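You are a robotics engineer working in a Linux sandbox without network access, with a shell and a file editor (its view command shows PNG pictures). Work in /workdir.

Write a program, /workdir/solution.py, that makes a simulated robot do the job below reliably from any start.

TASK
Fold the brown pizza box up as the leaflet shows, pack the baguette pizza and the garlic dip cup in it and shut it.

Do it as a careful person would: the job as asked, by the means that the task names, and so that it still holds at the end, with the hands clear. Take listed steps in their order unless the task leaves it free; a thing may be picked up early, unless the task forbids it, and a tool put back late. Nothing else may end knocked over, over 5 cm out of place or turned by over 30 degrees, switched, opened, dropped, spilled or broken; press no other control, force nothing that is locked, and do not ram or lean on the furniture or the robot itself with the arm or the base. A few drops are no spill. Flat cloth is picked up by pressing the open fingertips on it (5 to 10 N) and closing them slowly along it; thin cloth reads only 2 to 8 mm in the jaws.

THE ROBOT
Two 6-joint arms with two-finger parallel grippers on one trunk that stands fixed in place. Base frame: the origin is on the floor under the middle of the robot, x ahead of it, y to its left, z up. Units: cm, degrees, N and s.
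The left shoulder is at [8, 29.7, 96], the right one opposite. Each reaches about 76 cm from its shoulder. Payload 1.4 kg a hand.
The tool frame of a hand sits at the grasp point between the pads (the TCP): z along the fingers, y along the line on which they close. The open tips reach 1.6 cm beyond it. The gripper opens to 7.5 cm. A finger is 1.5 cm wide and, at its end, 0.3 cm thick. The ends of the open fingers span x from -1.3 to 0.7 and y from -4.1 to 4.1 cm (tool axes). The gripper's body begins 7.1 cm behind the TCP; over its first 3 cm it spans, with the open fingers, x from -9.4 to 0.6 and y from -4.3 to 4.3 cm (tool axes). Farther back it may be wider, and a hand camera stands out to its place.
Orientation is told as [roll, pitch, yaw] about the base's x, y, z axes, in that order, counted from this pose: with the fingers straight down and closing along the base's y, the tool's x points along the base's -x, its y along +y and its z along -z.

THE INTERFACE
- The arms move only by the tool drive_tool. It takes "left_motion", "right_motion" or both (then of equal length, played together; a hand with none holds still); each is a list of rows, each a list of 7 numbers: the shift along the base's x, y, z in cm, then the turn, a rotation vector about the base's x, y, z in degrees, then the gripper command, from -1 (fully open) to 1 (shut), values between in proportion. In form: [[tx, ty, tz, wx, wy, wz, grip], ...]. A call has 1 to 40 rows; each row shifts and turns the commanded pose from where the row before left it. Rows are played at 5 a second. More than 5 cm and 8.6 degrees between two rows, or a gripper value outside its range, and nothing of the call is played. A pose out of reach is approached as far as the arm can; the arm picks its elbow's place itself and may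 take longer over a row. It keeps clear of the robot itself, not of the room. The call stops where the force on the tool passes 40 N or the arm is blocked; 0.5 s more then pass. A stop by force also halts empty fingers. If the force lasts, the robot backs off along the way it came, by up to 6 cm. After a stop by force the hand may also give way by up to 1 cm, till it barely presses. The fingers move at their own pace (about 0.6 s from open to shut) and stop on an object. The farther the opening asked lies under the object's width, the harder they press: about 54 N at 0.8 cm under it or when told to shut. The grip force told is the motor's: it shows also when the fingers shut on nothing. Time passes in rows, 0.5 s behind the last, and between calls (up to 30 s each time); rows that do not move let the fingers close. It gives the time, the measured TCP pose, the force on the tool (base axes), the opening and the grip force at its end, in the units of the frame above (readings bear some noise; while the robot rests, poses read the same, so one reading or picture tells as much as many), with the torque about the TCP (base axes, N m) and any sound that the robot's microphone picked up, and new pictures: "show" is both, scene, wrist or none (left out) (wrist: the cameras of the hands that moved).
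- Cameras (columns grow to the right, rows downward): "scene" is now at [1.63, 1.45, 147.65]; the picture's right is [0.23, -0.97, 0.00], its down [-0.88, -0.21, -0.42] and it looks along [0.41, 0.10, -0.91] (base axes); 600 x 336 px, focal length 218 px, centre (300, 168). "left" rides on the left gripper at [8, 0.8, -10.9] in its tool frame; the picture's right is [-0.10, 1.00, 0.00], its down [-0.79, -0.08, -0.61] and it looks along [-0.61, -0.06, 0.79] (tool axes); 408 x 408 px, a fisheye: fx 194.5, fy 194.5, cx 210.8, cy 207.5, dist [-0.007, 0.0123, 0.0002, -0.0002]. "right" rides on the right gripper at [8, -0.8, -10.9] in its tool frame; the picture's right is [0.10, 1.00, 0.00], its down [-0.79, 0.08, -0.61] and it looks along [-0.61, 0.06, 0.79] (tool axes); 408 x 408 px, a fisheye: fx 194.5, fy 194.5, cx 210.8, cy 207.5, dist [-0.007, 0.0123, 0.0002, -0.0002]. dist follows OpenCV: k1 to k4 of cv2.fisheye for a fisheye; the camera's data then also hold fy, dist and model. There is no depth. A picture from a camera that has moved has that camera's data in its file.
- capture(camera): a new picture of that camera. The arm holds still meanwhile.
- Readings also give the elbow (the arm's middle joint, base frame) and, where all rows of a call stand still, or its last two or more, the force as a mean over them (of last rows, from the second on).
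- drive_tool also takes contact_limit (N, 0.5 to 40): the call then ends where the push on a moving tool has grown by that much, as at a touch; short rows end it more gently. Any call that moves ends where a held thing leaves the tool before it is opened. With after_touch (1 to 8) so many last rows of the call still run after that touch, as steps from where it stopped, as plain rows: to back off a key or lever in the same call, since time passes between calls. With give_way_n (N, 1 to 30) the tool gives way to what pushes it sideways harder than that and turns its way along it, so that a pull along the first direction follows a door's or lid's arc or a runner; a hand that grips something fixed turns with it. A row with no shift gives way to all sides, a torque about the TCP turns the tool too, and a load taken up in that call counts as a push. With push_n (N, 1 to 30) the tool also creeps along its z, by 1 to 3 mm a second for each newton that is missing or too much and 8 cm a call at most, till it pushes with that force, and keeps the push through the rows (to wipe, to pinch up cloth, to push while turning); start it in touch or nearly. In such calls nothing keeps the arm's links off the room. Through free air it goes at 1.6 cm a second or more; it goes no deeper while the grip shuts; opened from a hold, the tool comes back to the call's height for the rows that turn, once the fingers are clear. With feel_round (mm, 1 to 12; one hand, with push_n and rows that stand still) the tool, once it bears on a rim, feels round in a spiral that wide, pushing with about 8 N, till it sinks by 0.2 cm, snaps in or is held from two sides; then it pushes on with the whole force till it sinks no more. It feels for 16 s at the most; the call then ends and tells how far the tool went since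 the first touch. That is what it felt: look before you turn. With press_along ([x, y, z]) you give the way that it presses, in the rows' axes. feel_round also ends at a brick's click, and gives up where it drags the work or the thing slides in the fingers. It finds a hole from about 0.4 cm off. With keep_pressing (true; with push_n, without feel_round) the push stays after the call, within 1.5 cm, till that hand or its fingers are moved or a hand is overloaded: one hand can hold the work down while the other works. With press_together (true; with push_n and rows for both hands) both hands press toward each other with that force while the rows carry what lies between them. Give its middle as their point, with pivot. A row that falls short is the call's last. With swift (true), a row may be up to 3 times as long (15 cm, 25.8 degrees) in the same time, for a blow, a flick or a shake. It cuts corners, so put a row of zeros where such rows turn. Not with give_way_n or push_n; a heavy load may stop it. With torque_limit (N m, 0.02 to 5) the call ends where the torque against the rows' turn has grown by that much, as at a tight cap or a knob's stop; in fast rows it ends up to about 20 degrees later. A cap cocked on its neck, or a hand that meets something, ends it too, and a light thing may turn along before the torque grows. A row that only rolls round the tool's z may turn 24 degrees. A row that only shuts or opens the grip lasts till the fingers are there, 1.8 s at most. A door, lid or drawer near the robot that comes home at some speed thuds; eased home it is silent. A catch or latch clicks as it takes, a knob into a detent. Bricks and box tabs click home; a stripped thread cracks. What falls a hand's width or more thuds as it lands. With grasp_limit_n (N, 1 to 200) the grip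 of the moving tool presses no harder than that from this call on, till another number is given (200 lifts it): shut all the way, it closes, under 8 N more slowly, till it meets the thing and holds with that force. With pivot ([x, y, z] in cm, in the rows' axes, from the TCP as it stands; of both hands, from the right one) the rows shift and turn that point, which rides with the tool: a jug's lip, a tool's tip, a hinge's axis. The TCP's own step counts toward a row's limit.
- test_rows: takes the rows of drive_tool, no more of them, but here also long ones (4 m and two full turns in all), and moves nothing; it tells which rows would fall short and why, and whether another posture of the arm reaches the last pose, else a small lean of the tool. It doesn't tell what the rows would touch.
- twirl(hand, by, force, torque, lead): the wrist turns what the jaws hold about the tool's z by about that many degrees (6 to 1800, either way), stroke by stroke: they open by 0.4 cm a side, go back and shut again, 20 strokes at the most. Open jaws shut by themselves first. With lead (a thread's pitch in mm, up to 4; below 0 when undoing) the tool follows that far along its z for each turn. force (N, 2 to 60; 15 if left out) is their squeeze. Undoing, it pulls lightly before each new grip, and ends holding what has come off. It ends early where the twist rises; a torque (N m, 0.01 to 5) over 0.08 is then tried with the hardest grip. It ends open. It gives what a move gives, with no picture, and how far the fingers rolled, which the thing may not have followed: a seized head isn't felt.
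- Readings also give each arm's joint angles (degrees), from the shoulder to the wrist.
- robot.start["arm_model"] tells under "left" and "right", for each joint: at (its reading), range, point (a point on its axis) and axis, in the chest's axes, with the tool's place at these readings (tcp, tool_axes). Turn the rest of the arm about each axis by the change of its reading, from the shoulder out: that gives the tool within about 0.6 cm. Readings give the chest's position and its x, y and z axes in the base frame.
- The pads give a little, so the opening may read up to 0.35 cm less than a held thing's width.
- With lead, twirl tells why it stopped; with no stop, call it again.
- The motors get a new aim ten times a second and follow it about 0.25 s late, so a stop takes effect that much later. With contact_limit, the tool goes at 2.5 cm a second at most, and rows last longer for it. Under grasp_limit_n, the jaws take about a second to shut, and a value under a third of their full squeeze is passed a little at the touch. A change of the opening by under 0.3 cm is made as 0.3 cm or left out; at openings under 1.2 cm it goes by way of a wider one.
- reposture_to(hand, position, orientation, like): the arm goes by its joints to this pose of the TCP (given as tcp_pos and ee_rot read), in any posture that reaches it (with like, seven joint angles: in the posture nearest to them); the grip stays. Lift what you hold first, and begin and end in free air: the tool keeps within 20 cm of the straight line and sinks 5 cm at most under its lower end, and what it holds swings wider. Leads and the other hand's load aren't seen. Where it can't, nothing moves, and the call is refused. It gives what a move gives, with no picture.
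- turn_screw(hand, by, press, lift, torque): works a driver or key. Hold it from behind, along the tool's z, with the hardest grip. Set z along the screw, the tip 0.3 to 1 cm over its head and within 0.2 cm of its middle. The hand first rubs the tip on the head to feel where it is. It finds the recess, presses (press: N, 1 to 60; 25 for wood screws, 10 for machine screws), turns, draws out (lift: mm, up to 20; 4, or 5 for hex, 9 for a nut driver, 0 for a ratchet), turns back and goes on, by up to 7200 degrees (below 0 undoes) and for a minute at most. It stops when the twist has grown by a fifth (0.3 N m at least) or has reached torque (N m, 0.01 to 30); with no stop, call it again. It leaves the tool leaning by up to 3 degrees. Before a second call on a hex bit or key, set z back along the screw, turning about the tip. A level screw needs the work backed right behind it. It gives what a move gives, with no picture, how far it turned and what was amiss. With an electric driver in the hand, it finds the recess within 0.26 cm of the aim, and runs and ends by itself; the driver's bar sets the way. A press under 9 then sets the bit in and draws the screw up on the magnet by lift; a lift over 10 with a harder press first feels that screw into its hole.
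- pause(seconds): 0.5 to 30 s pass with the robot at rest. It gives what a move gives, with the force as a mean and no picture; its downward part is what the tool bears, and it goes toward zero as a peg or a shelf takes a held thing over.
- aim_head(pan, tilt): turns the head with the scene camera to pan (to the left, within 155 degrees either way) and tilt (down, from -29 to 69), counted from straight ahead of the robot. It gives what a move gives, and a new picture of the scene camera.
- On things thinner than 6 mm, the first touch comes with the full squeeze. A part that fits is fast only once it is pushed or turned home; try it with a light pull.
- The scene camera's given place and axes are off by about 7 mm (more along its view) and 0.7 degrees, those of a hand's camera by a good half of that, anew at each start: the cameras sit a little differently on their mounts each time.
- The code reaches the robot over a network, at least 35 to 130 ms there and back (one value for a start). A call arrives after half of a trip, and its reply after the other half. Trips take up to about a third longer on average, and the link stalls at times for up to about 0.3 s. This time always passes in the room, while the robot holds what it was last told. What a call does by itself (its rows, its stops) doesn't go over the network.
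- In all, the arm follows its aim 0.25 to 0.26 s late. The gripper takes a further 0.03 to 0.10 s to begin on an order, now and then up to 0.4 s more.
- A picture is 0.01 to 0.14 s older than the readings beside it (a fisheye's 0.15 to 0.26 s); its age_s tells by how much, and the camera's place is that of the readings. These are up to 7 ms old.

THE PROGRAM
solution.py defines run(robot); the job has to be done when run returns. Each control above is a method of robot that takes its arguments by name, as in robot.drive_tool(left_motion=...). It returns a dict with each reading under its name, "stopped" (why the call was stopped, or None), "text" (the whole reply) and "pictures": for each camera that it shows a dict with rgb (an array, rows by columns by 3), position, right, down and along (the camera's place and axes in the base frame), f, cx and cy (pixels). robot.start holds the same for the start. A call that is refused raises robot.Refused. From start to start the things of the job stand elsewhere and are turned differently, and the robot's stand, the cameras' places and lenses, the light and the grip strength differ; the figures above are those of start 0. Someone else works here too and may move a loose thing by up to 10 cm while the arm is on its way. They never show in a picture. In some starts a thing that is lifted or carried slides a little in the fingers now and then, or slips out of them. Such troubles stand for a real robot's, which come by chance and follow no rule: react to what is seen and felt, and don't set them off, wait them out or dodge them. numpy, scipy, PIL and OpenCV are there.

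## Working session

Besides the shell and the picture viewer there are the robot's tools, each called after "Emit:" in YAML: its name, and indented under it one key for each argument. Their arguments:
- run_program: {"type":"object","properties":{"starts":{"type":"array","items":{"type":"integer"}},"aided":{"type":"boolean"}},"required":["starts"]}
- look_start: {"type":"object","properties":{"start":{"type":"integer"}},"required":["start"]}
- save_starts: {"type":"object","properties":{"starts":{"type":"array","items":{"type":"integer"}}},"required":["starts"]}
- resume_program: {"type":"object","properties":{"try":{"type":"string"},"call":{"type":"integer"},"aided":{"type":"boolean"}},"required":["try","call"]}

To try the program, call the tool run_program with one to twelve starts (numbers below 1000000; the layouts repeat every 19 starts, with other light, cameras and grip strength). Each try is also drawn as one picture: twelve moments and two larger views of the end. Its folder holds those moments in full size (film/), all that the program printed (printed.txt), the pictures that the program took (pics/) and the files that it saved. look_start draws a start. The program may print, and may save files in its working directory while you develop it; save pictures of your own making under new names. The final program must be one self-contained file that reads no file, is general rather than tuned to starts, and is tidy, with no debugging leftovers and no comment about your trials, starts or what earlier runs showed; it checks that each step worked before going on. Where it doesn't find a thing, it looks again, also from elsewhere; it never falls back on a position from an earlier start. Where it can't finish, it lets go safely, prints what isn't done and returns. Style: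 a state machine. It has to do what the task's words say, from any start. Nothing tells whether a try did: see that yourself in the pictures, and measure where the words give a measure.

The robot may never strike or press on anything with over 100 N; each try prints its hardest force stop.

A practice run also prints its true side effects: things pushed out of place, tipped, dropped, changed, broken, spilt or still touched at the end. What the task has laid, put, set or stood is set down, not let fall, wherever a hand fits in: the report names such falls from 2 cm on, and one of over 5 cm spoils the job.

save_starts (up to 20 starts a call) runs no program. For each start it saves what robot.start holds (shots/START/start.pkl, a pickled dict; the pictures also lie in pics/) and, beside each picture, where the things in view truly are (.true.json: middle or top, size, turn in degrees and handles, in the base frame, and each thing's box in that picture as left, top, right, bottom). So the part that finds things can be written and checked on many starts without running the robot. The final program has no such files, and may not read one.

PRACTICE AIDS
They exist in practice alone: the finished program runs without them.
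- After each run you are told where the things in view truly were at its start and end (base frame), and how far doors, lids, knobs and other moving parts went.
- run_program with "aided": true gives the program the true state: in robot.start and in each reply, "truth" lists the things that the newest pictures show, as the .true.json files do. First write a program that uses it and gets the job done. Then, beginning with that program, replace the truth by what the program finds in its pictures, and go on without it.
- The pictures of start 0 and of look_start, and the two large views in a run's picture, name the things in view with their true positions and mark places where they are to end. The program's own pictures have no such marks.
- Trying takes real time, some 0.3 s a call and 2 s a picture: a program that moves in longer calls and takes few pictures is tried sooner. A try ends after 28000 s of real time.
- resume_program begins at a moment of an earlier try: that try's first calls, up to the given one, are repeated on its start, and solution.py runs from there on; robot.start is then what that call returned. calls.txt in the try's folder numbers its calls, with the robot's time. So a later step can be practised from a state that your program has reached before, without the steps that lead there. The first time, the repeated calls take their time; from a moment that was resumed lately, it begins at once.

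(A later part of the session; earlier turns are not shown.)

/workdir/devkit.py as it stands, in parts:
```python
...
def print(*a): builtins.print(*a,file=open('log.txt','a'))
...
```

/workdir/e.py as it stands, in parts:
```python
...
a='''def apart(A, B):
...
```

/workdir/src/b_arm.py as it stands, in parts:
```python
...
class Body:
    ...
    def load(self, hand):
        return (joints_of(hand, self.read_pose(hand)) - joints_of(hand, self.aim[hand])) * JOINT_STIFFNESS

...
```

```bash
cd /workdir && sed -n 215,385p src/m_work.py; cat src/k_food.py; cat src/p_job.py
```

```text
        """Makes room again if somebody has moved the box or the food."""
        self.spot_food(self.sight.shoot('scene'))
        layout = Layout(self.scene)
        if layout.in_the_way(self.scene.box, 1.5) or layout.borne(self.scene.box) < -.5:
            for station in self.stations()[:1]:
                self.slide(station)

    def station_for(self, planner, least, count):
        """One of the `count` nearest places at which the planner finds a move with that ease."""
        here = self.scene.box
        try:
            for self.scene.box in self.stations(count)[::count // 60]:
                if not self.near_enough(here, self.scene.box, 1.4) and planner(least):
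                    return self.scene.box
            return None
        finally:
            self.scene.box = here

    def planned(self, planner):
        """The planner's choice; if the arms cannot do it here, the box is first slid to where they can."""
        self.tend_bench()
        for _ in range(3):
            plan = planner(0.)
            if plan:
                return plan
            station = self.station_for(planner, .35, 180)
            station = self.station_for(planner, .05, 600) if station is None else station
            if station is None:
                break
            self.slide(station)
        raise Setback('the arms cannot reach for the next move')

    # Carrying food

    def clear(self, station):
        """Sets aside the food that is in the way of the work at this station."""
        for _ in range(4):
            for name in Layout(self.scene).in_the_way(station):
                self.find_closely(name)
            moves = Layout(self.scene).clearing(station)[1]
            if not moves:
                return
            self.bring(*moves[0])

    def plan_carry(self, name, places):
        """The best way to take a food to one of the places, each given with its cost."""
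        scene, start = self.scene, self.scene.food[name]
        snug = np.vstack([scene.box_balls(), scene.food_balls([name])])
        ends = [(end, cost + apart(start, end)[1] / 400) for pose, cost in places[:12] + places[12::len(places) // 12 + 1]
                for yaw in range(0, 360, 180 if name == 'baguette' else 30) for end in [pose @ frame(turn(Z, yaw), 0 * Z)]]
        options = [Option(hand, Carry(name, start, end, grasp), cost + extra) for hand in HANDS for grasp, cost in grasps(name)
                   if self.mover.ease(hand, [Goal(start @ grasp, OPEN)], scene.clutter, 0, snug) > 0 for end, extra in ends]
        return self.mover.choose(options, scene.clutter, snug)

    def bring(self, name, places):
        """Carries a food to one of the places or, if no one grip does for that, nearer."""
        option = self.plan_carry(name, places) or self.plan_carry(name, Layout(self.scene).nearer(name))
        if option is None:
            raise Setback('no way to carry the ' + name)
        self.mover.make_way(option)
        self.pick(option.hand, name, option.move)
        self.put(option.hand, name, option.move)

    def pick(self, hand, name, carry):
        self.mover.travel(hand, carry.hover().pose, OPEN)
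        seen = self.see_food(hand, name)
        if seen is None or apart(carry.start, seen)[0] > 2 or apart(carry.start, seen)[1] > 12:
            raise Setback('the %s has been moved' % name)
        carry.start = seen
        self.body.move(hand, carry.hover(), carry.at(seen, OPEN, 2.5))
        if not self.body.move(hand, carry.taking(), speed=.8, wait=1):
            raise Setback('the fingers do not get round the ' + name)
        self.body.move(hand, Goal(width=carry.food.grip), wait=12, grasp_limit_n=carry.food.squeeze)
        if self.body.width(hand) > carry.food.width + .3:  # the fingertips drag on the table
            carry.grasp = lifted(carry.grasp, .4)
            self.body.move(hand, carry.at(seen, carry.food.grip), wait=12, grasp_limit_n=carry.food.squeeze)
        self.check_held(hand, name)

    def put(self, hand, name, carry):
        """Sets the held food down at the carry's end or, if it cannot get there or the box has gone from there, where it lay."""
        scene, body, box, grasp = self.scene, self.body, self.scene.box, carry.grasp
        width, squeeze = body.width(hand), body.squeeze(hand)
        for end in (carry.end, carry.end, carry.end, carry.start, carry.start):
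            packing = over_floor(box, end)
            carry = Carry(name, body.pose(hand) @ inverse(carry.grasp), end, carry.grasp)
            arrived = body.move(hand, *carry.carrying(scene.obstacles([name])), speed=1.5, spin=6, wait=2)
            self.check_held(hand, name)
            if body.squeeze(hand) < .6 * squeeze or body.width(hand) < width - .15:
                carry.grasp = lifted(grasp, Carry.SAG)  # it has slid down, and must not be pressed on to the floor
            scene.food[name] = held = body.pose(hand) @ inverse(carry.grasp)
            if arrived and (not packing or self.sees_box(hand) and self.near_enough(box, scene.box, 1.25)):
                break
        seen = self.see_food(hand, name, held=True)  # it may have slid along the fingers
        if seen is not None and apart(held, seen)[0] < 4:
            carry.grasp = inverse(seen) @ body.pose(hand)
        body.move(hand, carry.at(carry.end, lift=held[2, 3] - carry.end[2, 3]), carry.setting(), speed=.8, wait=2)
        body.move(hand, *carry.leaving(), wait=1)
        scene.food[name] = carry.end
        self.see_food(hand, name)

    def check_held(self, hand, name):
        if self.body.squeeze(hand) < .6 or self.body.width(hand) > FOOD[name].width + .3:
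            self.body.move(hand, Goal(width=OPEN), wait=4)
            del self.scene.food[name]
            raise Setback('the %s is not in the fingers' % name)

    # Leaving off

    def withdraw(self):
        """Lifts both hands off the work and takes them out of the way."""
        self.let_go()
        for hand in HANDS:
            pose = self.body.pose(hand)
            if pose[2, 3] < self.scene.table + 10:
                self.body.move(hand, Goal(lifted(pose, self.scene.table + 10 - pose[2, 3])), wait=2)
        for hand in HANDS * 2:  # one may be in the other's way at first
            with suppress(Setback):
                self.mover.park(hand)


# ---------------------------------------------------------------- carrying the food

def grasps(name):
    """Tool poses on a food in its own frame, each with a cost. A far cup is taken flatly and short of its middle."""
    height = 1.9 if name == 'baguette' else 2.2
    usual = [(roll, 0) for roll in (0, 15, -15, 30, -30, -38, -45)]
    for yaw in (0, 180) if name == 'baguette' else range(0, 360, 20):
        for roll, short in usual + [(-45, 1.), (-50, 1.)]:
            for lean in (0, 10, -10):
                R = turn(Z, yaw) @ turn(X, lean) @ FINGERS_DOWN @ turn(Y, roll)
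                at = (height - abs(roll) / 90 + abs(lean) / 30) * Z - short * turn(Z, yaw) @ X
                yield frame(R, at), abs(roll) / 100 + abs(lean) / 25 + short / 2


class Carry:
    """Takes a food from one pose to another, as low as the things on the way allow."""
    SAG, HIGH = 1.2, 6.8  # how far it may slide down in the fingers, and the lift that then still clears a wall

    def __init__(self, name, start, end, grasp):
        self.food, self.start, self.end, self.grasp = FOOD[name], start, end, grasp
        self.release = self.food.width + 1

    def at(self, pose, width=None, lift=0.):
        return Goal(lifted(pose @ self.grasp, lift), width)

    def hover(self):
        return self.at(self.start, OPEN, 5)

    def taking(self):
        return self.at(self.start, OPEN)

    def carrying(self, obstacles):
        """Goals up to a place over the end."""
        count = int(max(np.array(apart(self.start, self.end)) / [2, 8])) + 2
        poses = [between(self.start, self.end, t) for t in np.linspace(0, 1, count)]
        poses = [lifted(pose, self.end[2, 3] - pose[2, 3]) for pose in poses]
        held = np.vstack([self.food.balls, self.food.balls - [0, 0, self.SAG, 0], hand_at(Goal(self.grasp, self.food.width))])
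        lifts = [next((lift for lift in (1.8, 3.8, 5.2) if gap(placed_balls(lifted(pose, lift), held), obstacles) > 1), self.HIGH)
                 for pose in poses]
        return [self.at(pose, lift=max(lifts[max(k - 1, 0):k + 2])) for k, pose in enumerate(poses)]

    def setting(self):
        return self.at(self.end, lift=.35)

    def leaving(self):
        return [self.at(self.end, self.release, .35)] * 4 + [self.at(self.end, self.release, 6)]

    def outline(self):
        return [self.taking(), self.at(self.end, self.release), self.hover(), self.leaving()[-1],
                self.at(between(self.start, self.end, .5), self.food.width, self.HIGH)]


# ---------------------------------------------------------------- the job

HOME = np.array([40., 15, 2])  # x, y and yaw of the box where both arms reach all its folds
HEAD_VIEWS = ((10, 58), (-10, 55), (28, 52))
STEPS = ('survey', 'make_room', 'raise_sides', 'fold_ears', 'roll_front', 'crease_lid', 'raise_back', 'pack', 'shut')
SIDE_RESTS = [{side: angle} for side in ('side+', 'side-') for angle in (20, 42, 64)]
FRONT_RESTS = [dict(zip(FRONT, angles)) for angles in ((52, 55, 42), (52, 53, 64), (90, 74, 106), (22, 22, 12))]
LID_RESTS = [dict(zip(LID, (*angles, 66))) for angles in ((15, 3), (36, 3), (45, 25), (45, 48), (58, 58), (82, 56), (88, 75))]
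SHUT = 172.  # a lid that rests this far down has its flap behind the front wall
MOST_SETBACKS = 7  # in one step


class Job(Folder):
    """The state machine. Each state does what is still missing of its step, checks it, and names the next state."""

    def work(self, state=STEPS[0]):
        setbacks = Counter()
        while state != 'done':
            if state in STEPS:
                self.step = state
            try:
                state = getattr(self, state)()
            except (Setback, self.body.robot.Refused) as trouble:
                print('%s: %s' % (self.step, trouble))
                setbacks[self.step] += 1
                if setbacks[self.step] > MOST_SETBACKS:
                    break
                state = 'recover'
        self.withdraw()
        if state == 'done':
            print('The box is folded, packed and shut.')
        else:
            print('Not done: ' + ', '.join(STEPS[STEPS.index(self.step):]))

    def find_box(self):
        """Clears the view and finds the box, whose loose folds may have sprung elsewhere, and the food."""
        self.withdraw()
        self.sight.box_may_move(1, 3)
        guesses = {'fold_ears': SIDE_RESTS, 'roll_front': FRONT_RESTS * self.front_raised, 'raise_back': LID_RESTS,
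                   'pack': LID_RESTS, 'shut': LID_RESTS + [LidShut.HOME]}.get(self.step, ())
        for pan, tilt in HEAD_VIEWS:
            self.body.aim_head(pan, tilt)
            shot = self.sight.shoot('scene')
            if self.sight.reconsider(shot, guesses):
                self.spot_food(shot)
                return shot
        raise Setback('the box is not in sight')

    def recover(self):
        self.find_box()
        return self.step

    def survey(self):
        map_bench(self.sight, self.find_box())
        for hand, v in zip(HANDS, (10, -2)):
            for azimuth, slant, yaw in ((0, 10, 0), (45, 25, 50), (-45, 25, -50), (180, 15, 0)):
                sights = [(slanted(azimuth, slant), 0)] + [(slanted(a, s), .2 + s / 200) for a in (-40, 0, 40) for s in (20, 40)]
                if self.view([hand], place(self.scene.box, [0, v, 0]), 28, sights, (yaw - 25, yaw, yaw + 25)):
                    self.look(hand)
            self.mover.park(hand)
        shot = self.look('scene')
        if shot is None:
            raise Setback('the box is not in sight')
        self.spot_food(shot)
        map_bench(self.sight, shot)
        return 'make_room'

    def make_room(self):
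        for name in set(FOOD) - set(self.scene.food):
            self.find_closely(name)
        stations = Layout(self.scene).stations(HOME)
        if not stations:
            raise Setback('there is no room to work in')
        self.slide(stations[0])
        return 'raise_sides'

    def raise_sides(self):
        for name in ('side+', 'side-'):
            self.crease(name, 84.5, 152)
        return 'fold_ears'

    def fold_ears(self):
        for ear in EARS:
            self.sweep_ear(ear, *((70, 143) if ear[0] == 'f' else (76, 150)))
        for name in ('side+', 'side-'):
            self.straighten(name)
        for ear in EARS:  # one that was only wedged against the floor may have come free
            self.sight.may_bend(14, **{ear: 1})
        self.inspect(*EARS, within=3.5)
        if min(map(self.scene.angles.get, EARS)) < 64:
            raise Setback('an ear has sprung back')
        return 'roll_front'

    def roll_front(self):
        if self.front_raised:
            self.find_front()
        if self.scene.angles['front'] < Roll.RAISED:
            self.crease('inner', 13, 60)
        self.roll_over()
        self.press_tabs()
        self.let_go()
        self.sight.lock(**dict(zip(FRONT + ('side+', 'side-'), (89.4, 86, 93, 89.5, 89.5, 89, 89))))
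        return 'crease_lid'

    def crease_lid(self):
        for name in ('wing+', 'wing-'):
            self.crease(name, 86, 154)
        self.crease('flap', 61, 122)
        return 'raise_back'

    def raise_back(self):
        self.lift_lid()
        return 'pack'

    def pack(self):
        for _ in range(7):
            self.find_box()
            for name in FOOD:
                self.find_closely(name)
                if not self.inside(name):
                    self.scene.packed.discard(name)
                    self.bring(name, self.berths(name))
                    break
                self.scene.packed.add(name)
            else:
                return 'shut'
        raise Setback('the food does not lie well in the box')

    def shut(self):
        for _ in range(4):
            self.sight.may_bend(5, lid=1)
            self.inspect('lid', 'back', within=2)
            if self.scene.opened() >= SHUT:
                return 'done'
            self.shut_lid()
            self.find_box()
        raise Setback('the lid does not stay shut')


def run(robot):
    Job(robot).work()
```

```bash
cd /workdir && ls runs/090_start118/pics | grep png | awk -F_ '$1>=515' | tr '\n' ' '; sed -n 515,540p runs/090_start118/calls.txt
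```

```text
520_left.png 522_left.png 523_scene.png 525_left.png 532_left.png 533_scene.png 535_left.png 542_left.png 543_scene.png 545_right.png 549_left.png 557_left.png 558_scene.png 560_right.png 564_left.png 570_left.png 574_scene.png 575_scene.png 577_right.png 579_right.png 587_scene.png 588_scene.png 589_scene.png 590_scene.png 592_right.png 594_right.png 602_scene.png 603_scene.png 604_scene.png 605_scene.png 607_right.png 609_right.png 617_scene.png 618_scene.png 619_scene.png 620_scene.png 622_right.png 624_right.png 634_scene.png 635_scene.png 636_scene.png 637_scene.png 639_right.png 643_left.png 649_left.png 650_left.png 653_left.png 656_scene.png 657_scene.png 659_left.png 661_left.png 663_left.png 668_left.png 669_left.png 672_left.png 675_scene.png 676_scene.png 678_left.png 680_left.png 682_left.png 683_scene.png 685_right.png 689_left.png 701_scene.png 702_scene.png 704_left.png 515 1222.1 s drive_tool
516 1225.3 s drive_tool
517 1227.3 s drive_tool
518 1230.5 s drive_tool
519 1233.3 s drive_tool
520 1233.4 s capture
521 1233.9 s capture
522 1235.8 s drive_tool
523 1235.9 s capture
524 1237.4 s drive_tool
525 1243.6 s drive_tool
526 1248.5 s drive_tool
527 1248.5 s capture
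528 1257.5 s drive_tool
529 1258.3 s drive_tool
530 1261.7 s drive_tool
531 1265.1 s drive_tool
532 1271.9 s drive_tool
533 1272.0 s capture
534 1273.8 s drive_tool
535 1278.6 s drive_tool
536 1286.3 s drive_tool
537 1287.4 s aim_head
538 1287.5 s capture
539 1298.2 s drive_tool
540 1298.3 s capture
```

```bash
cd /workdir && cat > /tmp/v.py <<'E'
import cv2,numpy as np,json
d='runs/090_start118/pics/'
ims=[]
for n in ['577_right','579_right','594_right','609_right','624_right','639_right','643_left','649_left']:
    im=cv2.imread(d+n+'.png')[::-1,::-1].copy(); cv2.putText(im,n,(5,20),0,.6,(0,0,255),2); ims.append(im)
    j=json.load(open(d+n+'.json')); print(n,np.round(j['position'],2),np.round(j['along'],2))
for n in ['575_scene','588_scene','603_scene','618_scene','635_scene','637_scene','656_scene','675_scene']:
    im=cv2.imread(d+n+'.png'); im=cv2.resize(im[40:244,250:454],(408,408),interpolation=cv2.INTER_CUBIC); cv2.putText(im,n,(5,20),0,.6,(0,0,255),2); ims.append(im)
cv2.imwrite('view/a.png',np.vstack([np.hstack(ims[i:i+4]) for i in range(0,16,4)]))
E
python3 /tmp/v.py; sed -n 1,60p src/e_bench.py; sed -n 1,110p src/m_work.py
```

```text
577_right [46.42 -9.46 98.12] [ 0.55 -0.38 -0.75]
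579_right [42.64 -9.3  84.43] [ 0.97  0.04 -0.25]
594_right [42.89 -9.47 83.92] [ 0.96  0.04 -0.26]
609_right [42.93 -9.56 83.89] [ 0.97  0.04 -0.26]
624_right [43.01 -9.71 83.88] [ 0.97  0.05 -0.26]
639_right [52.14 -6.52 99.17] [ 0.04 -0.46 -0.89]
643_left [40.35 -6.24 84.41] [ 0.96 -0.03 -0.28]
649_left [27.08 19.79 85.8 ] [ 0.9   0.32 -0.3 ]


# ---------------------------------------------------------------- finding the food, the table's edges and the clutter

class TopView:
    """A picture redrawn on a level plane; rows run along the base's x and columns along its y."""

    def __init__(self, sight, shot, level, low, high, cell):
        self.low, self.cell, self.camera = np.array(low, float), cell, sight.camera(shot)
        x, y = np.mgrid[low[0]:high[0]:cell, low[1]:high[1]:cell]
        self.points = np.stack([x, y, np.full(x.shape, level)], -1)
        self.pixels = shot.view.project(self.camera, self.points)

    def of(self, image):
        return np.float32(sample(np.float32(image), self.pixels))

    def spot(self, row, column):
        return self.low + self.cell * np.array([row, column])

    def hidden(self, balls, margin):
        near = self.points[::4, ::4]
        hidden = behind(balls, self.camera[:3, 3], near.reshape(-1, 3), margin).reshape(near.shape[:2])
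        return np.kron(hidden, np.ones((4, 4), bool))[:self.points.shape[0], :self.points.shape[1]]


def food_colour(view, name):
    """How much each pixel looks like this food, from 0 to 1."""
    red, blue = view.tint[..., 0], view.tint[..., 2]
    if name == 'cup':
        return np.clip((np.minimum(red + .07, blue) - .04) / .07, 0, 1)
    return np.clip(np.maximum((red - .2) / .1, (-blue - .32) / .08), 0, 1)


def food_template(food, yaw, cell, slant):
    """Positive over the food's outline as seen at this slant, negative in a band round it; the positive part sums to 1."""
    n = int((food.length / 2 + 2) / cell)
    outside = np.inf
    for rise in np.linspace(*food.coloured, 3) - np.mean(food.coloured):
        x, y = np.mgrid[-n:n + 1, -n:n + 1] * cell - rise * slant[:, None, None]
        along, across = x * cos(yaw) + y * sin(yaw), y * cos(yaw) - x * sin(yaw)
        beyond = np.maximum(abs(along) - (food.length - food.width) / 2, 0)
        outside = np.minimum(outside, np.hypot(beyond, across) - food.width / 2)
    template = np.clip(-(outside + .15) / .6, -1, 1) * np.clip((1.2 - outside) / .3, 0, 1)
    return np.float32(template / template[template > 0].sum())


def find_food(sight, shot, name, foot, near=None):
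    """The pose of this food with its foot at that height, if the picture shows it; it is turned most like the pose `near`."""
    food, level = FOOD[name], foot + np.mean(FOOD[name].coloured)
    colour = food_colour(shot.view, name) * shot.view.clear
    low, high = ((15, -50), (85, 70)) if near is None else (near[:2, 3] - 22, near[:2, 3] + 22)
    yaw, slant = 0., np.zeros(2)
    for cell, turns in ((.4, np.arange(0, 180, 6.)), (.12, np.arange(-7.5, 8, 1.5))):
        top = TopView(sight, shot, level, low, high, cell)
        image, yaws = top.of(2 * colour - shot.view.clear), yaw + turns * (food.length > food.width)
        scores = np.array([cv2.filter2D(image, -1, food_template(food, yaw, cell, slant), borderType=cv2.BORDER_CONSTANT)
                           for yaw in np.unique(yaws)])
        k, *best = np.unravel_index(scores.argmax(), scores.shape)
        yaw, spot = yaws[k], top.spot(*best)
        slant = (spot - top.camera[:2, 3]) / (top.camera[2, 3] - level)


# ---------------------------------------------------------------- working by sight

def slanted(azimuth, slant):
    return np.array([sin(slant) * cos(azimuth), sin(slant) * sin(azimuth), -cos(slant)])


class Worker:
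    """The skills that the steps of the job share: looking, holding, sliding the box and carrying food."""

    def __init__(self, robot):
        self.body, self.scene = Body(robot), Scene()
        self.sight, self.mover = Sight(self.body, self.scene), Mover(self.body, self.scene)
        self.holding = {}

    # Looking

    def look(self, camera):
        shot = self.sight.shoot(camera)
        return shot if self.sight.observe(shot) else None

    def sees_box(self, hand):
        return bool(self.look(hand) or self.look('scene'))

    def view(self, hands, target, distance, sights, yaws=range(-90, 91, 30)):
        """Takes a hand to where it sees the target along one of the sights, each given with its cost."""
        options = [Option(hand, view, cost + self.mover.way(hand, view.pose) / 60 + abs(yaw - np.mean(yaws)) / 400)
                   for sight, cost in sights for yaw in yaws for view in [Viewpoint(target, distance, sight, yaw)]
                   for hand in hands if hand not in self.mover.busy and view.pose[2, 3] > self.scene.table + 5]
        option = self.mover.choose(options, self.scene.obstacles() + [0, 0, 0, 1.5])
        if option:
            self.mover.travel(option.hand, option.move.pose, OPEN)
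        return option

    def inspect(self, *names, within=2., hands=HANDS):
        """Measures folds, from other places too if one picture leaves them in doubt."""
        used = []
        for _ in range(2 + len(names)):
            name = max(names, key=self.sight.spread)
            if self.sight.spread(name) < within:
                return
            target = place(self.scene.box @ panel_frames(self.scene.angles)[name], SCATTER[name].mean(0))
            sights = [-Z] + [slanted(azimuth, slant) for azimuth in range(0, 360, 45) for slant in (20, 40)]
            marks = np.array([self.sight.telling(target - 23 * sight, name) for sight in sights])
            repeats = np.array([sum(np.linalg.norm(sight - s) < .4 for n, s in used if n == name) for sight in sights])
            costs = 1 - marks / marks.max() + repeats / 2
            option = self.view(hands, target, 23, list(zip(sights, costs)))
            if option is None:
                break
            used.append((name, option.move.pose[:3, :3] @ turn(Y, -10)[:, 2]))
            self.look(option.hand)
        if max(map(self.sight.spread, names)) > 2 * within:
            self.sight.may_bend(20, **{name: 1})
            raise Setback('cannot see how the %s stands' % name)

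    def approach(self, option):
        """Goes to hover over the box and takes its bearings from there; tells whether the box is still in its place."""
        before, hand, goal = self.scene.box, option.hand, option.move.hover()
        self.mover.make_way(option)
        self.mover.travel(hand, goal.pose, goal.width)
        if not self.sees_box(hand):
            raise Setback('the box is not where it was')
        return self.near_enough(before, self.scene.box, 1.25)

    def spot_food(self, shot):
        """Notes the food that a picture of the whole bench shows in a new place."""
        scene, eye = self.scene, self.sight.camera(shot)[:3, 3]
        for name in set(FOOD) - (scene.packed & set(scene.food)):
            known = scene.food.get(name)
            pose = find_food(self.sight, shot, name, scene.table + CARD * (name in scene.packed))
            if pose is None or known is not None and behind(shot.hiding, eye, place(pose, FOOD[name].balls[:, :3]), 1.5).any():
                continue
            if known is None or cdist(Layout.spine(name, known), Layout.spine(name, pose)).min(1).max() > 2:
                scene.food[name] = pose

    def find_closely(self, name):
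        """Measures a food from above with a hand's camera."""
        for attempt in range(3):
            if attempt or name not in self.scene.food:
                self.scene.food.pop(name, None)
                for hand in HANDS:
                    self.mover.park(hand)
                self.body.aim_head(*HEAD_VIEWS[attempt])
                self.spot_food(self.sight.shoot('scene'))
            if name in self.scene.food:
                spot = self.scene.food[name][:3, 3]
                sights = [(-Z, 0)] + [(slanted(azimuth, slant), slant / 80)
                                      for azimuth in range(-90, 91, 45) for slant in (20, 40)]
                option = self.view(HANDS, spot, 25, sights)
                if option and self.see_food(option.hand, name) is not None:
                    return self.scene.food[name]
        raise Setback('the %s is not in sight' % name)

    def see_food(self, hand, name, held=False):
        """Looks for a food round its last known pose."""
        scene, shot = self.scene, self.sight.shoot(hand)
        self.sight.observe(shot, span=0)
        near = scene.food[name]
        pose = find_food(self.sight, shot, name, near[2, 3] if held else scene.table + CARD * over_floor(scene.box, near), near)
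        if pose is not None:
            ray = unit(pose[:3, 3] - self.sight.camera(shot)[:3, 3])
            away = unit(ray * [1, 1, 0])
            farther = (pose - near)[:3, 3] @ away
            if abs(farther) < 2:  # a flat view tells the distance badly
                pose[:3, 3] -= farther * max(1 - (ray[2] / .6) ** 2, 0) * away
            scene.food[name] = pose
        return pose

    # Holding the box
```

View /workdir/view/a.png

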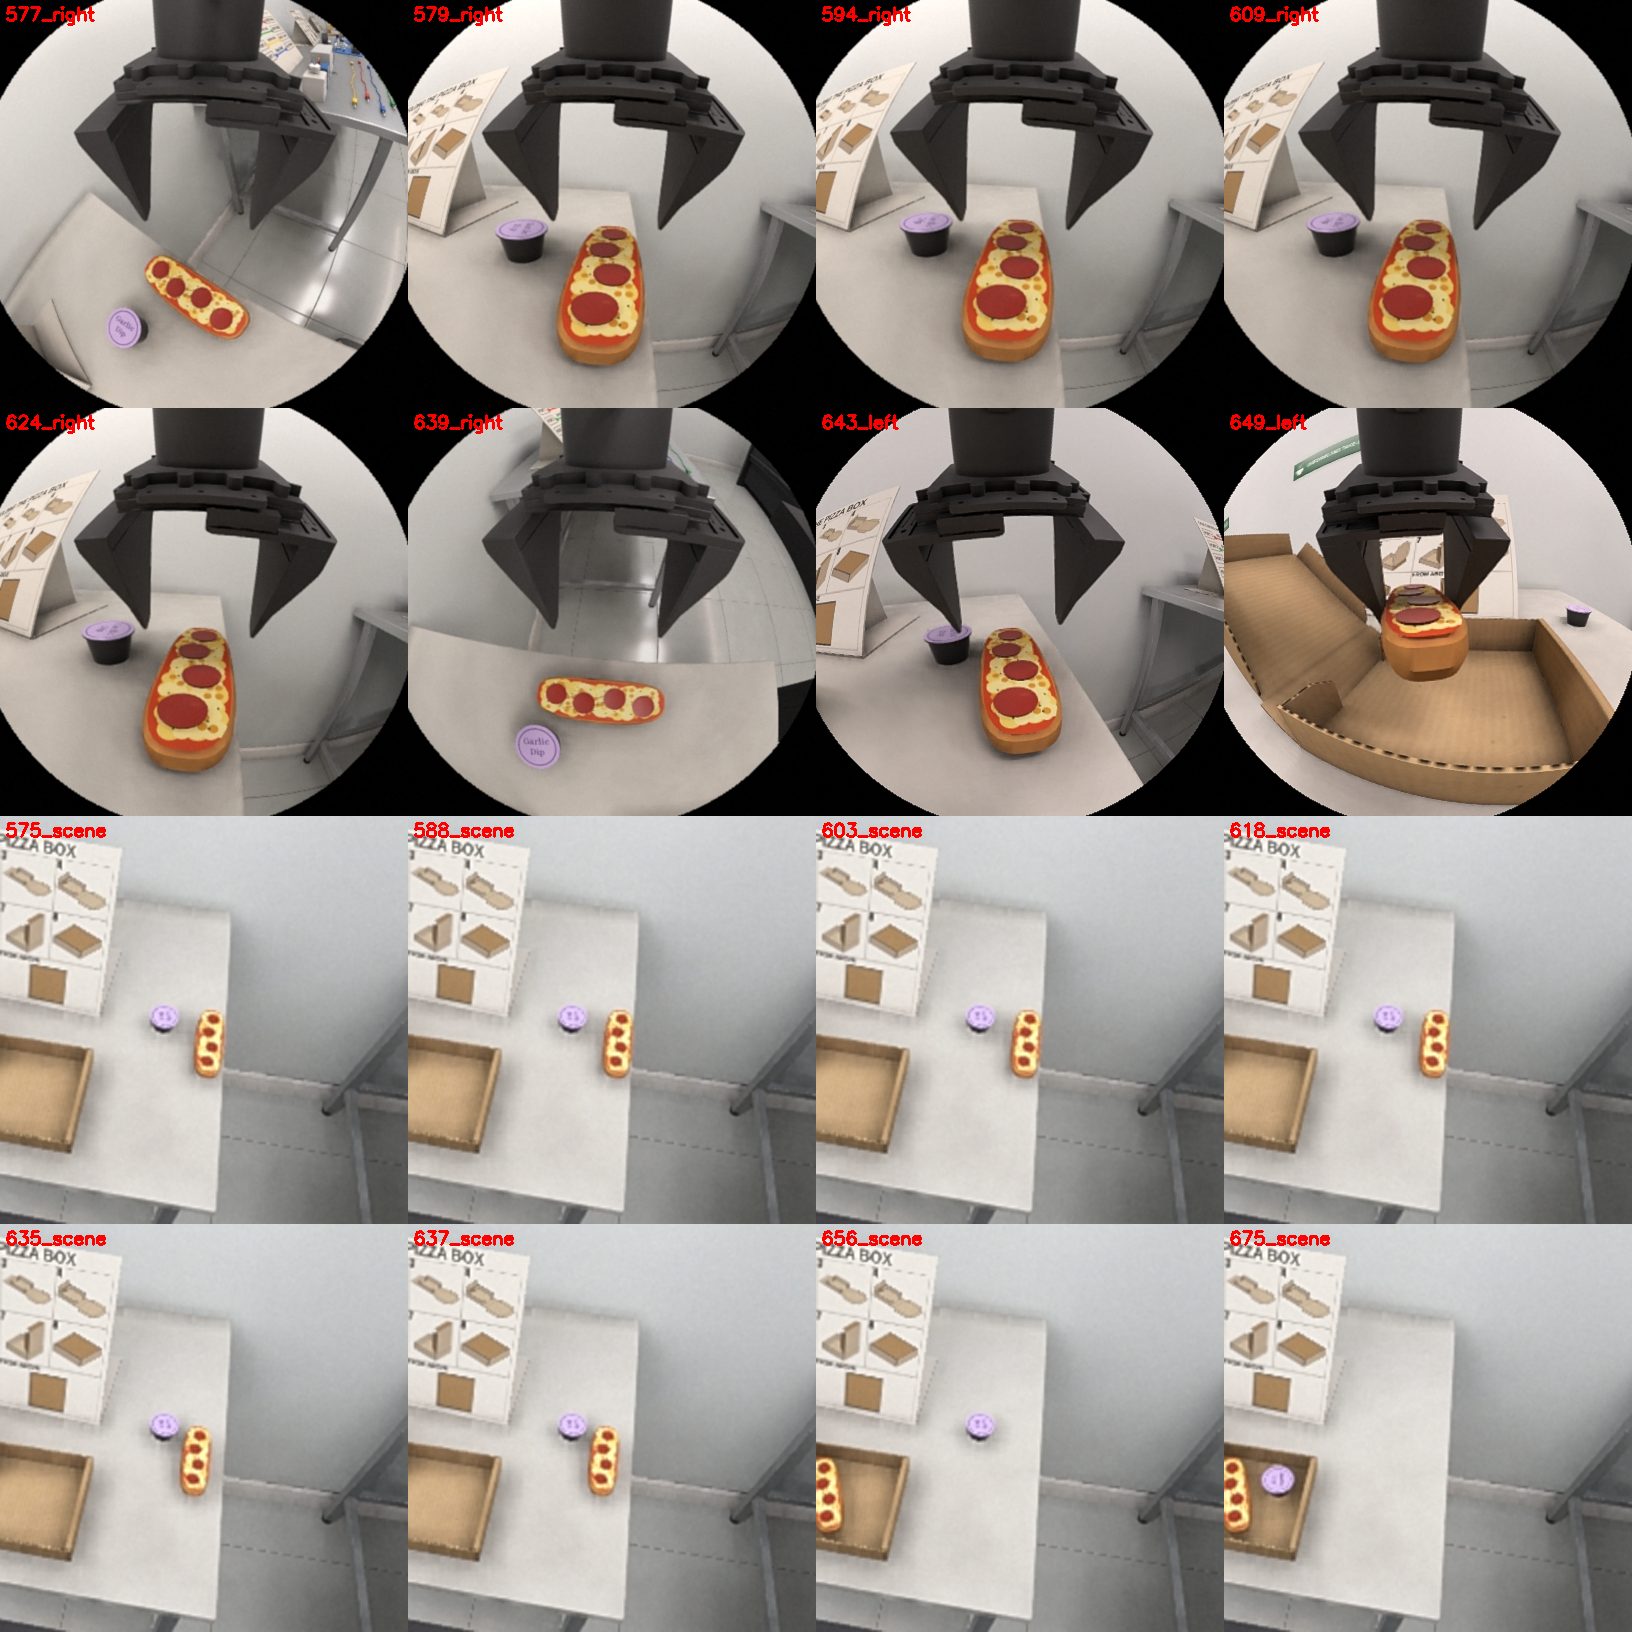

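```bash
cd /workdir && cat > /tmp/v.py <<'E'
import cv2,numpy as np,json,glob
d='runs/090_start118/pics/'
ims=[]
fs=sorted(glob.glob(d+'*_scene.png'))
print([f.split('/')[-1][:3] for f in fs])
for f in fs[:20]:
    n=f.split('/')[-1][:-4]
    im=cv2.imread(f); im=cv2.resize(im[30:250,200:450],(375,330),interpolation=cv2.INTER_CUBIC); cv2.putText(im,n,(5,20),0,.6,(0,0,255),2); ims.append(im)
cv2.imwrite('view/a.png',np.vstack([np.hstack(ims[i:i+5]) for i in range(0,20,5)]))
E
python3 /tmp/v.py; cat src/l_layout.py; sed -n 60,140p src/e_bench.py
```

```text
['000', '004', '005', '027', '052', '062', '064', '077', '090', '102', '113', '124', '135', '147', '158', '169', '180', '191', '202', '217', '231', '246', '262', '280', '294', '307', '317', '324', '332', '364', '374', '390', '400', '410', '421', '433', '443', '453', '463', '474', '486', '498', '511', '523', '533', '543', '558', '574', '575', '587', '588', '589', '590', '602', '603', '604', '605', '617', '618', '619', '620', '634', '635', '636', '637', '656', '657', '675', '676', '683', '701', '702']


# ---------------------------------------------------------------- sharing out the table

class Layout:
    """Finds places for the box, and for the loose food that is in the way there."""
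    # Rectangles in the box's frame as (half width, from v, to v)
    BLANK = [(13.6, -15, 14.4), (9.3, -19.1, 35.6), (12.2, 14, 31.5)]
    WORK = [(15.5, -9, 31), (14, -16.5, 0), (9.5, -20, 37), (6.5, -28, 0)]
    BOX, BOX_WORK = [(9.6, -10, 35.6), (12.2, 14, 31.5)], [(11, -12, 37), (14, 14, 31), (5, -19, 0)]

    def __init__(self, scene):
        self.scene, self.loose = scene, scene.loose()
        self.own, self.work = (self.BLANK, self.WORK) if scene.angles['front'] < 70 else (self.BOX, self.BOX_WORK)
        self.low = scene.clutter[scene.clutter[:, 2] < scene.table + 2]

    @cached_property
    def spots(self):
        return {name: self._spots(name) for name in self.loose}

    @staticmethod
    def outside(rectangles, box, points):
        """Seen from above, how far the points are outside the rectangles."""
        u, v = np.moveaxis((points[..., :2] - box[:2, 3]) @ box[:2, :2], -1, 0)
        offs = [(abs(u) - half, np.maximum(v0 - v, v - v1)) for half, v0, v1 in rectangles]
        return np.min([np.hypot(np.maximum(a, 0), np.maximum(b, 0)) + np.minimum(np.maximum(a, b), 0) for a, b in offs], 0)

    @staticmethod
    def spine(name, pose):
        """Points along a food's middle; it reaches half its width beyond them."""
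        half = (FOOD[name].length - FOOD[name].width) / 2
        return place(pose, np.outer(np.linspace(-half, half, 5), X))[:, :2]

    def _spots(self, name):
        """Poses on the free table, with their spines and their margins to the edges and the clutter."""
        scene, radius = self.scene, FOOD[name].width / 2
        grid = np.mgrid[28:67:1.5, scene.right_edge + radius + .8:14:1.2, 0:180:30 if name == 'baguette' else 180]
        poses = np.array([frame(turn(Z, yaw), [x, y, scene.table]) for x, y, yaw in grid.reshape(3, -1).T])
        spines = np.array([self.spine(name, pose) for pose in poses])
        from_clutter = cdist(spines.reshape(-1, 2), self.low[:, :2]).min(1, initial=99).reshape(-1, 5) - 4
        margins = np.minimum((spines - [scene.front_edge + .5, scene.right_edge]).min(2) + .5, from_clutter).min(1) - radius
        return poses[margins > 1], spines[margins > 1], margins[margins > 1]

    def _leeway(self, name, spines, station):
        """How far a food is from the work at the station and from the box's way there."""
        ways = [self.outside(self.own, between(self.scene.box, station, t), spines) for t in (.33, .67)]
        return np.min([self.outside(self.work, station, spines), *ways], 0).min(-1) - FOOD[name].width / 2

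    def _places(self, name, station, others):
        """Poses for a food, the cheapest first, that keep off the spines of the others."""
        poses, spines, margins = self.spots[name]
        margins = np.minimum(margins, self._leeway(name, spines, station) + .2)
        margins = np.minimum(margins, self.outside(self.own, self.scene.box, spines).min(1) - 2.9)
        for spine in others:
            margins = np.minimum(margins, np.linalg.norm(spines[:, :, None] - spine, axis=-1).min((1, 2)) - 6.8)
        costs = (np.linalg.norm(poses[:, :2, 3] - self.scene.food[name][:2, 3], axis=1) / 60
                 + np.maximum(poses[:, 0, 3] - 55, 0) / 25 + np.maximum(2.5 - margins, 0) / 5)
        return [(poses[k], costs[k]) for k in np.argsort(costs) if margins[k] > .7]

    def nearer(self, name):
        """Free places within easy reach for a food, each with its cost."""
        poses, spines, margins = self.spots[name]
        margins = np.minimum(margins, self.outside(self.own, self.scene.box, spines).min(1) - 5)
        for each in self.loose:
            spine = self.spine(each, self.scene.food[each])
            margins = np.minimum(margins, np.linalg.norm(spines[:, :, None] - spine, axis=-1).min((1, 2)) - 6.8 * (each != name))
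        costs = abs(poses[:, 0, 3] - 42) / 15 + np.linalg.norm(poses[:, :2, 3] - self.scene.food[name][:2, 3], axis=1) / 60
        return [(poses[k], costs[k]) for k in np.argsort(costs) if margins[k] > 1.2]

    def in_the_way(self, station, slack=0.):
        return [name for name in self.loose if self._leeway(name, self.spine(name, self.scene.food[name]), station) < -slack]

    def borne(self, station):
        """How far the spots at which the fingers pin the card lie within the table's edges."""
        return self.scene.within_edges(place(station, [(-7.8, -9, 0), (-7.8, 7, 0), (-7, 23.5, 0), (0, self.own[1][1] - 1.5, 0)]))

    def clearing(self, station):
        """The cost of clearing a station, and the moves for it: each a food with the places that it may go to."""
        now = {name: self.spine(name, self.scene.food[name]) for name in self.loose}
        in_the_way = self.in_the_way(station)
        if not in_the_way:
            return 0, []
        plans = [(np.inf, [])]
        for order in [in_the_way[:1]] * (len(in_the_way) == 1) + [self.loose, self.loose[::-1]] * (len(self.loose) > 1):
            ends, moves = {name: now[name] for name in self.loose if name not in order}, {}
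            for name in sorted(order):  # the long baguette has the first choice
                earlier = [now[n] for n in order[order.index(name) + 1:]]
                moves[name] = self._places(name, station, [*ends.values(), *earlier])
                if not moves[name]:
                    break
                ends[name] = self.spine(name, moves[name][0][0])
            else:
                plans.append((sum(1 + moves[name][0][1] for name in order), [(name, moves[name]) for name in order]))
        return min(plans, key=lambda plan: plan[0])

    def stations(self, near, count=180):
        """Places for the box that the table bears and that can be cleared, the best first."""
        scene, found = self.scene, []
        for x, y, yaw in np.mgrid[34:50:1., 5:22:2., -6:20:4.].reshape(3, -1).T:
            pose = frame(turn(Z, yaw), [x, y, scene.table])
            if self.borne(pose) > 1:
                cramped = max(2 - self.outside(self.work, pose, self.low).min(initial=99), 0)
                found.append((np.linalg.norm(([x, y, yaw] - near) * [1, .5, .35]) + 3 * cramped, pose))
        found = sorted(found, key=lambda pair: pair[0])[:count]
        found = [(cost + self.clearing(pose)[0], pose) for cost, pose in found]
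        return [pose for cost, pose in sorted(found, key=lambda pair: pair[0]) if cost < np.inf]
        slant = (spot - top.camera[:2, 3]) / (top.camera[2, 3] - level)
        low, high = spot - food.length / 2 - 3, spot + food.length / 2 + 3
    filled = cv2.filter2D(top.of(colour), -1, np.maximum(food_template(food, yaw, cell, slant), 0))[tuple(best)]
    if near is not None:
        before = atan(near[1, 0], near[0, 0])
        yaw = before + ((yaw - before + 90) % 180 - 90) * (food.length > food.width)
    return frame(turn(Z, yaw), [*spot, foot]) if filled > .5 and scores.max() > .55 else None


def first_line(steps, usable, start, default):
    """Going down the rows from `start`, the first one along which a brightness step runs."""
    strength = np.array([np.percentile(row[ok], 40) if ok.sum() > 25 else 0 for row, ok in zip(abs(steps), usable)])
    for row in range(start, 2, -1):
        if strength[row] > max(.012, 5 * np.median(abs(steps[usable]))):
            return row - 3 + np.argmax(strength[row - 3:row + 1])
    return max(default, 0)


def fence(points, eye, standing):
    """Spots along the rectangle round these points whose near or right side fits them best."""
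    R = min((turn(Z, yaw)[:2, :2] for yaw in range(-30, 31, 2)), key=lambda R: min((points @ R).mean(0) - (points @ R).min(0)))
    points, eye = points @ R, eye @ R
    if standing:  # its upper parts only seem to lie far behind its foot
        depth = .65 * points[:, :1].min() + .35 * points[:, :1]
        points = eye + (points - eye) * (depth - eye[0]) / (points[:, :1] - eye[0])
    (x0, y0), (x1, y1) = points.min(0), points.max(0) + [10 * standing, 0]
    return np.array([point for point, _ in _along_rim([(x0, y0), (x1, y0), (x1, y1), (x0, y1)], 3, 0)]) @ R.T


def map_bench(sight, shot):
    """Finds the table's front and right edges, and puts spheres round the other things on it."""
    scene, view, cell = sight.scene, shot.view, .5
    top = TopView(sight, shot, scene.table, (14, -50), (88, 80), cell)
    x, y = top.points[..., 0], top.points[..., 1]
    on_box = cv2.dilate(np.uint8(panel_at(place(inverse(scene.box), top.points)) >= 0), np.ones((9, 9)))
    bare = (on_box == 0) & ~top.hidden(shot.hiding, 1) & (top.of(view.inside) > .9)
    for ball in scene.food_balls():
        bare &= np.hypot(x - ball[0] - .7, y - ball[1]) > ball[3] + 3.2
    light = blur(top.of(view.light), .8)
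    rightmost = min([scene.box[1, 3] - 12] + [pose[1, 3] - 1 for pose in scene.food.values()])
    row, column = np.int32(([scene.box[0, 3] - 4, rightmost] - top.low) / cell)
    right = first_line(np.gradient(light, axis=1).T, (bare & (x > x[row, 0]) & (x < 75)).T, column, column - 4)
    front = first_line(np.gradient(light, axis=0), bare & (y > y[0, right]) & (y < 60), row, row - 14)
    scene.front_edge, scene.right_edge = top.spot(front, right)

    bare &= (x > scene.front_edge + 5) & (y > scene.right_edge + 3)
    marks, printed = bare & (top.of(view.busy) > .05), bare & (top.of(view.card) > .6)
    count, things = cv2.connectedComponents(cv2.dilate(np.uint8(marks), np.ones((25, 25))))
    balls = [NOTHING]
    for k in range(1, count):
        if (marks & (things == k)).sum() * cell ** 2 > 20:
            # The leaflet has brown drawings, stands at the back and leans away.
            standing = (printed & (things == k)).sum() * cell ** 2 > 20 and np.percentile(x[marks & (things == k)], 10) > 48
            spots = fence(top.points[marks & (things == k)][:, :2], top.camera[:2, 3], standing)
            for height in np.arange(1, 28 if standing else 5, 3.):
                balls.append(np.c_[spots + [.45 * height * standing, 0], np.tile([scene.table + height, 2.5], (len(spots), 1))])
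    scene.clutter = np.vstack(balls)
    scene.clutter = scene.clutter[scene.clutter[:, 0] < 80]
```

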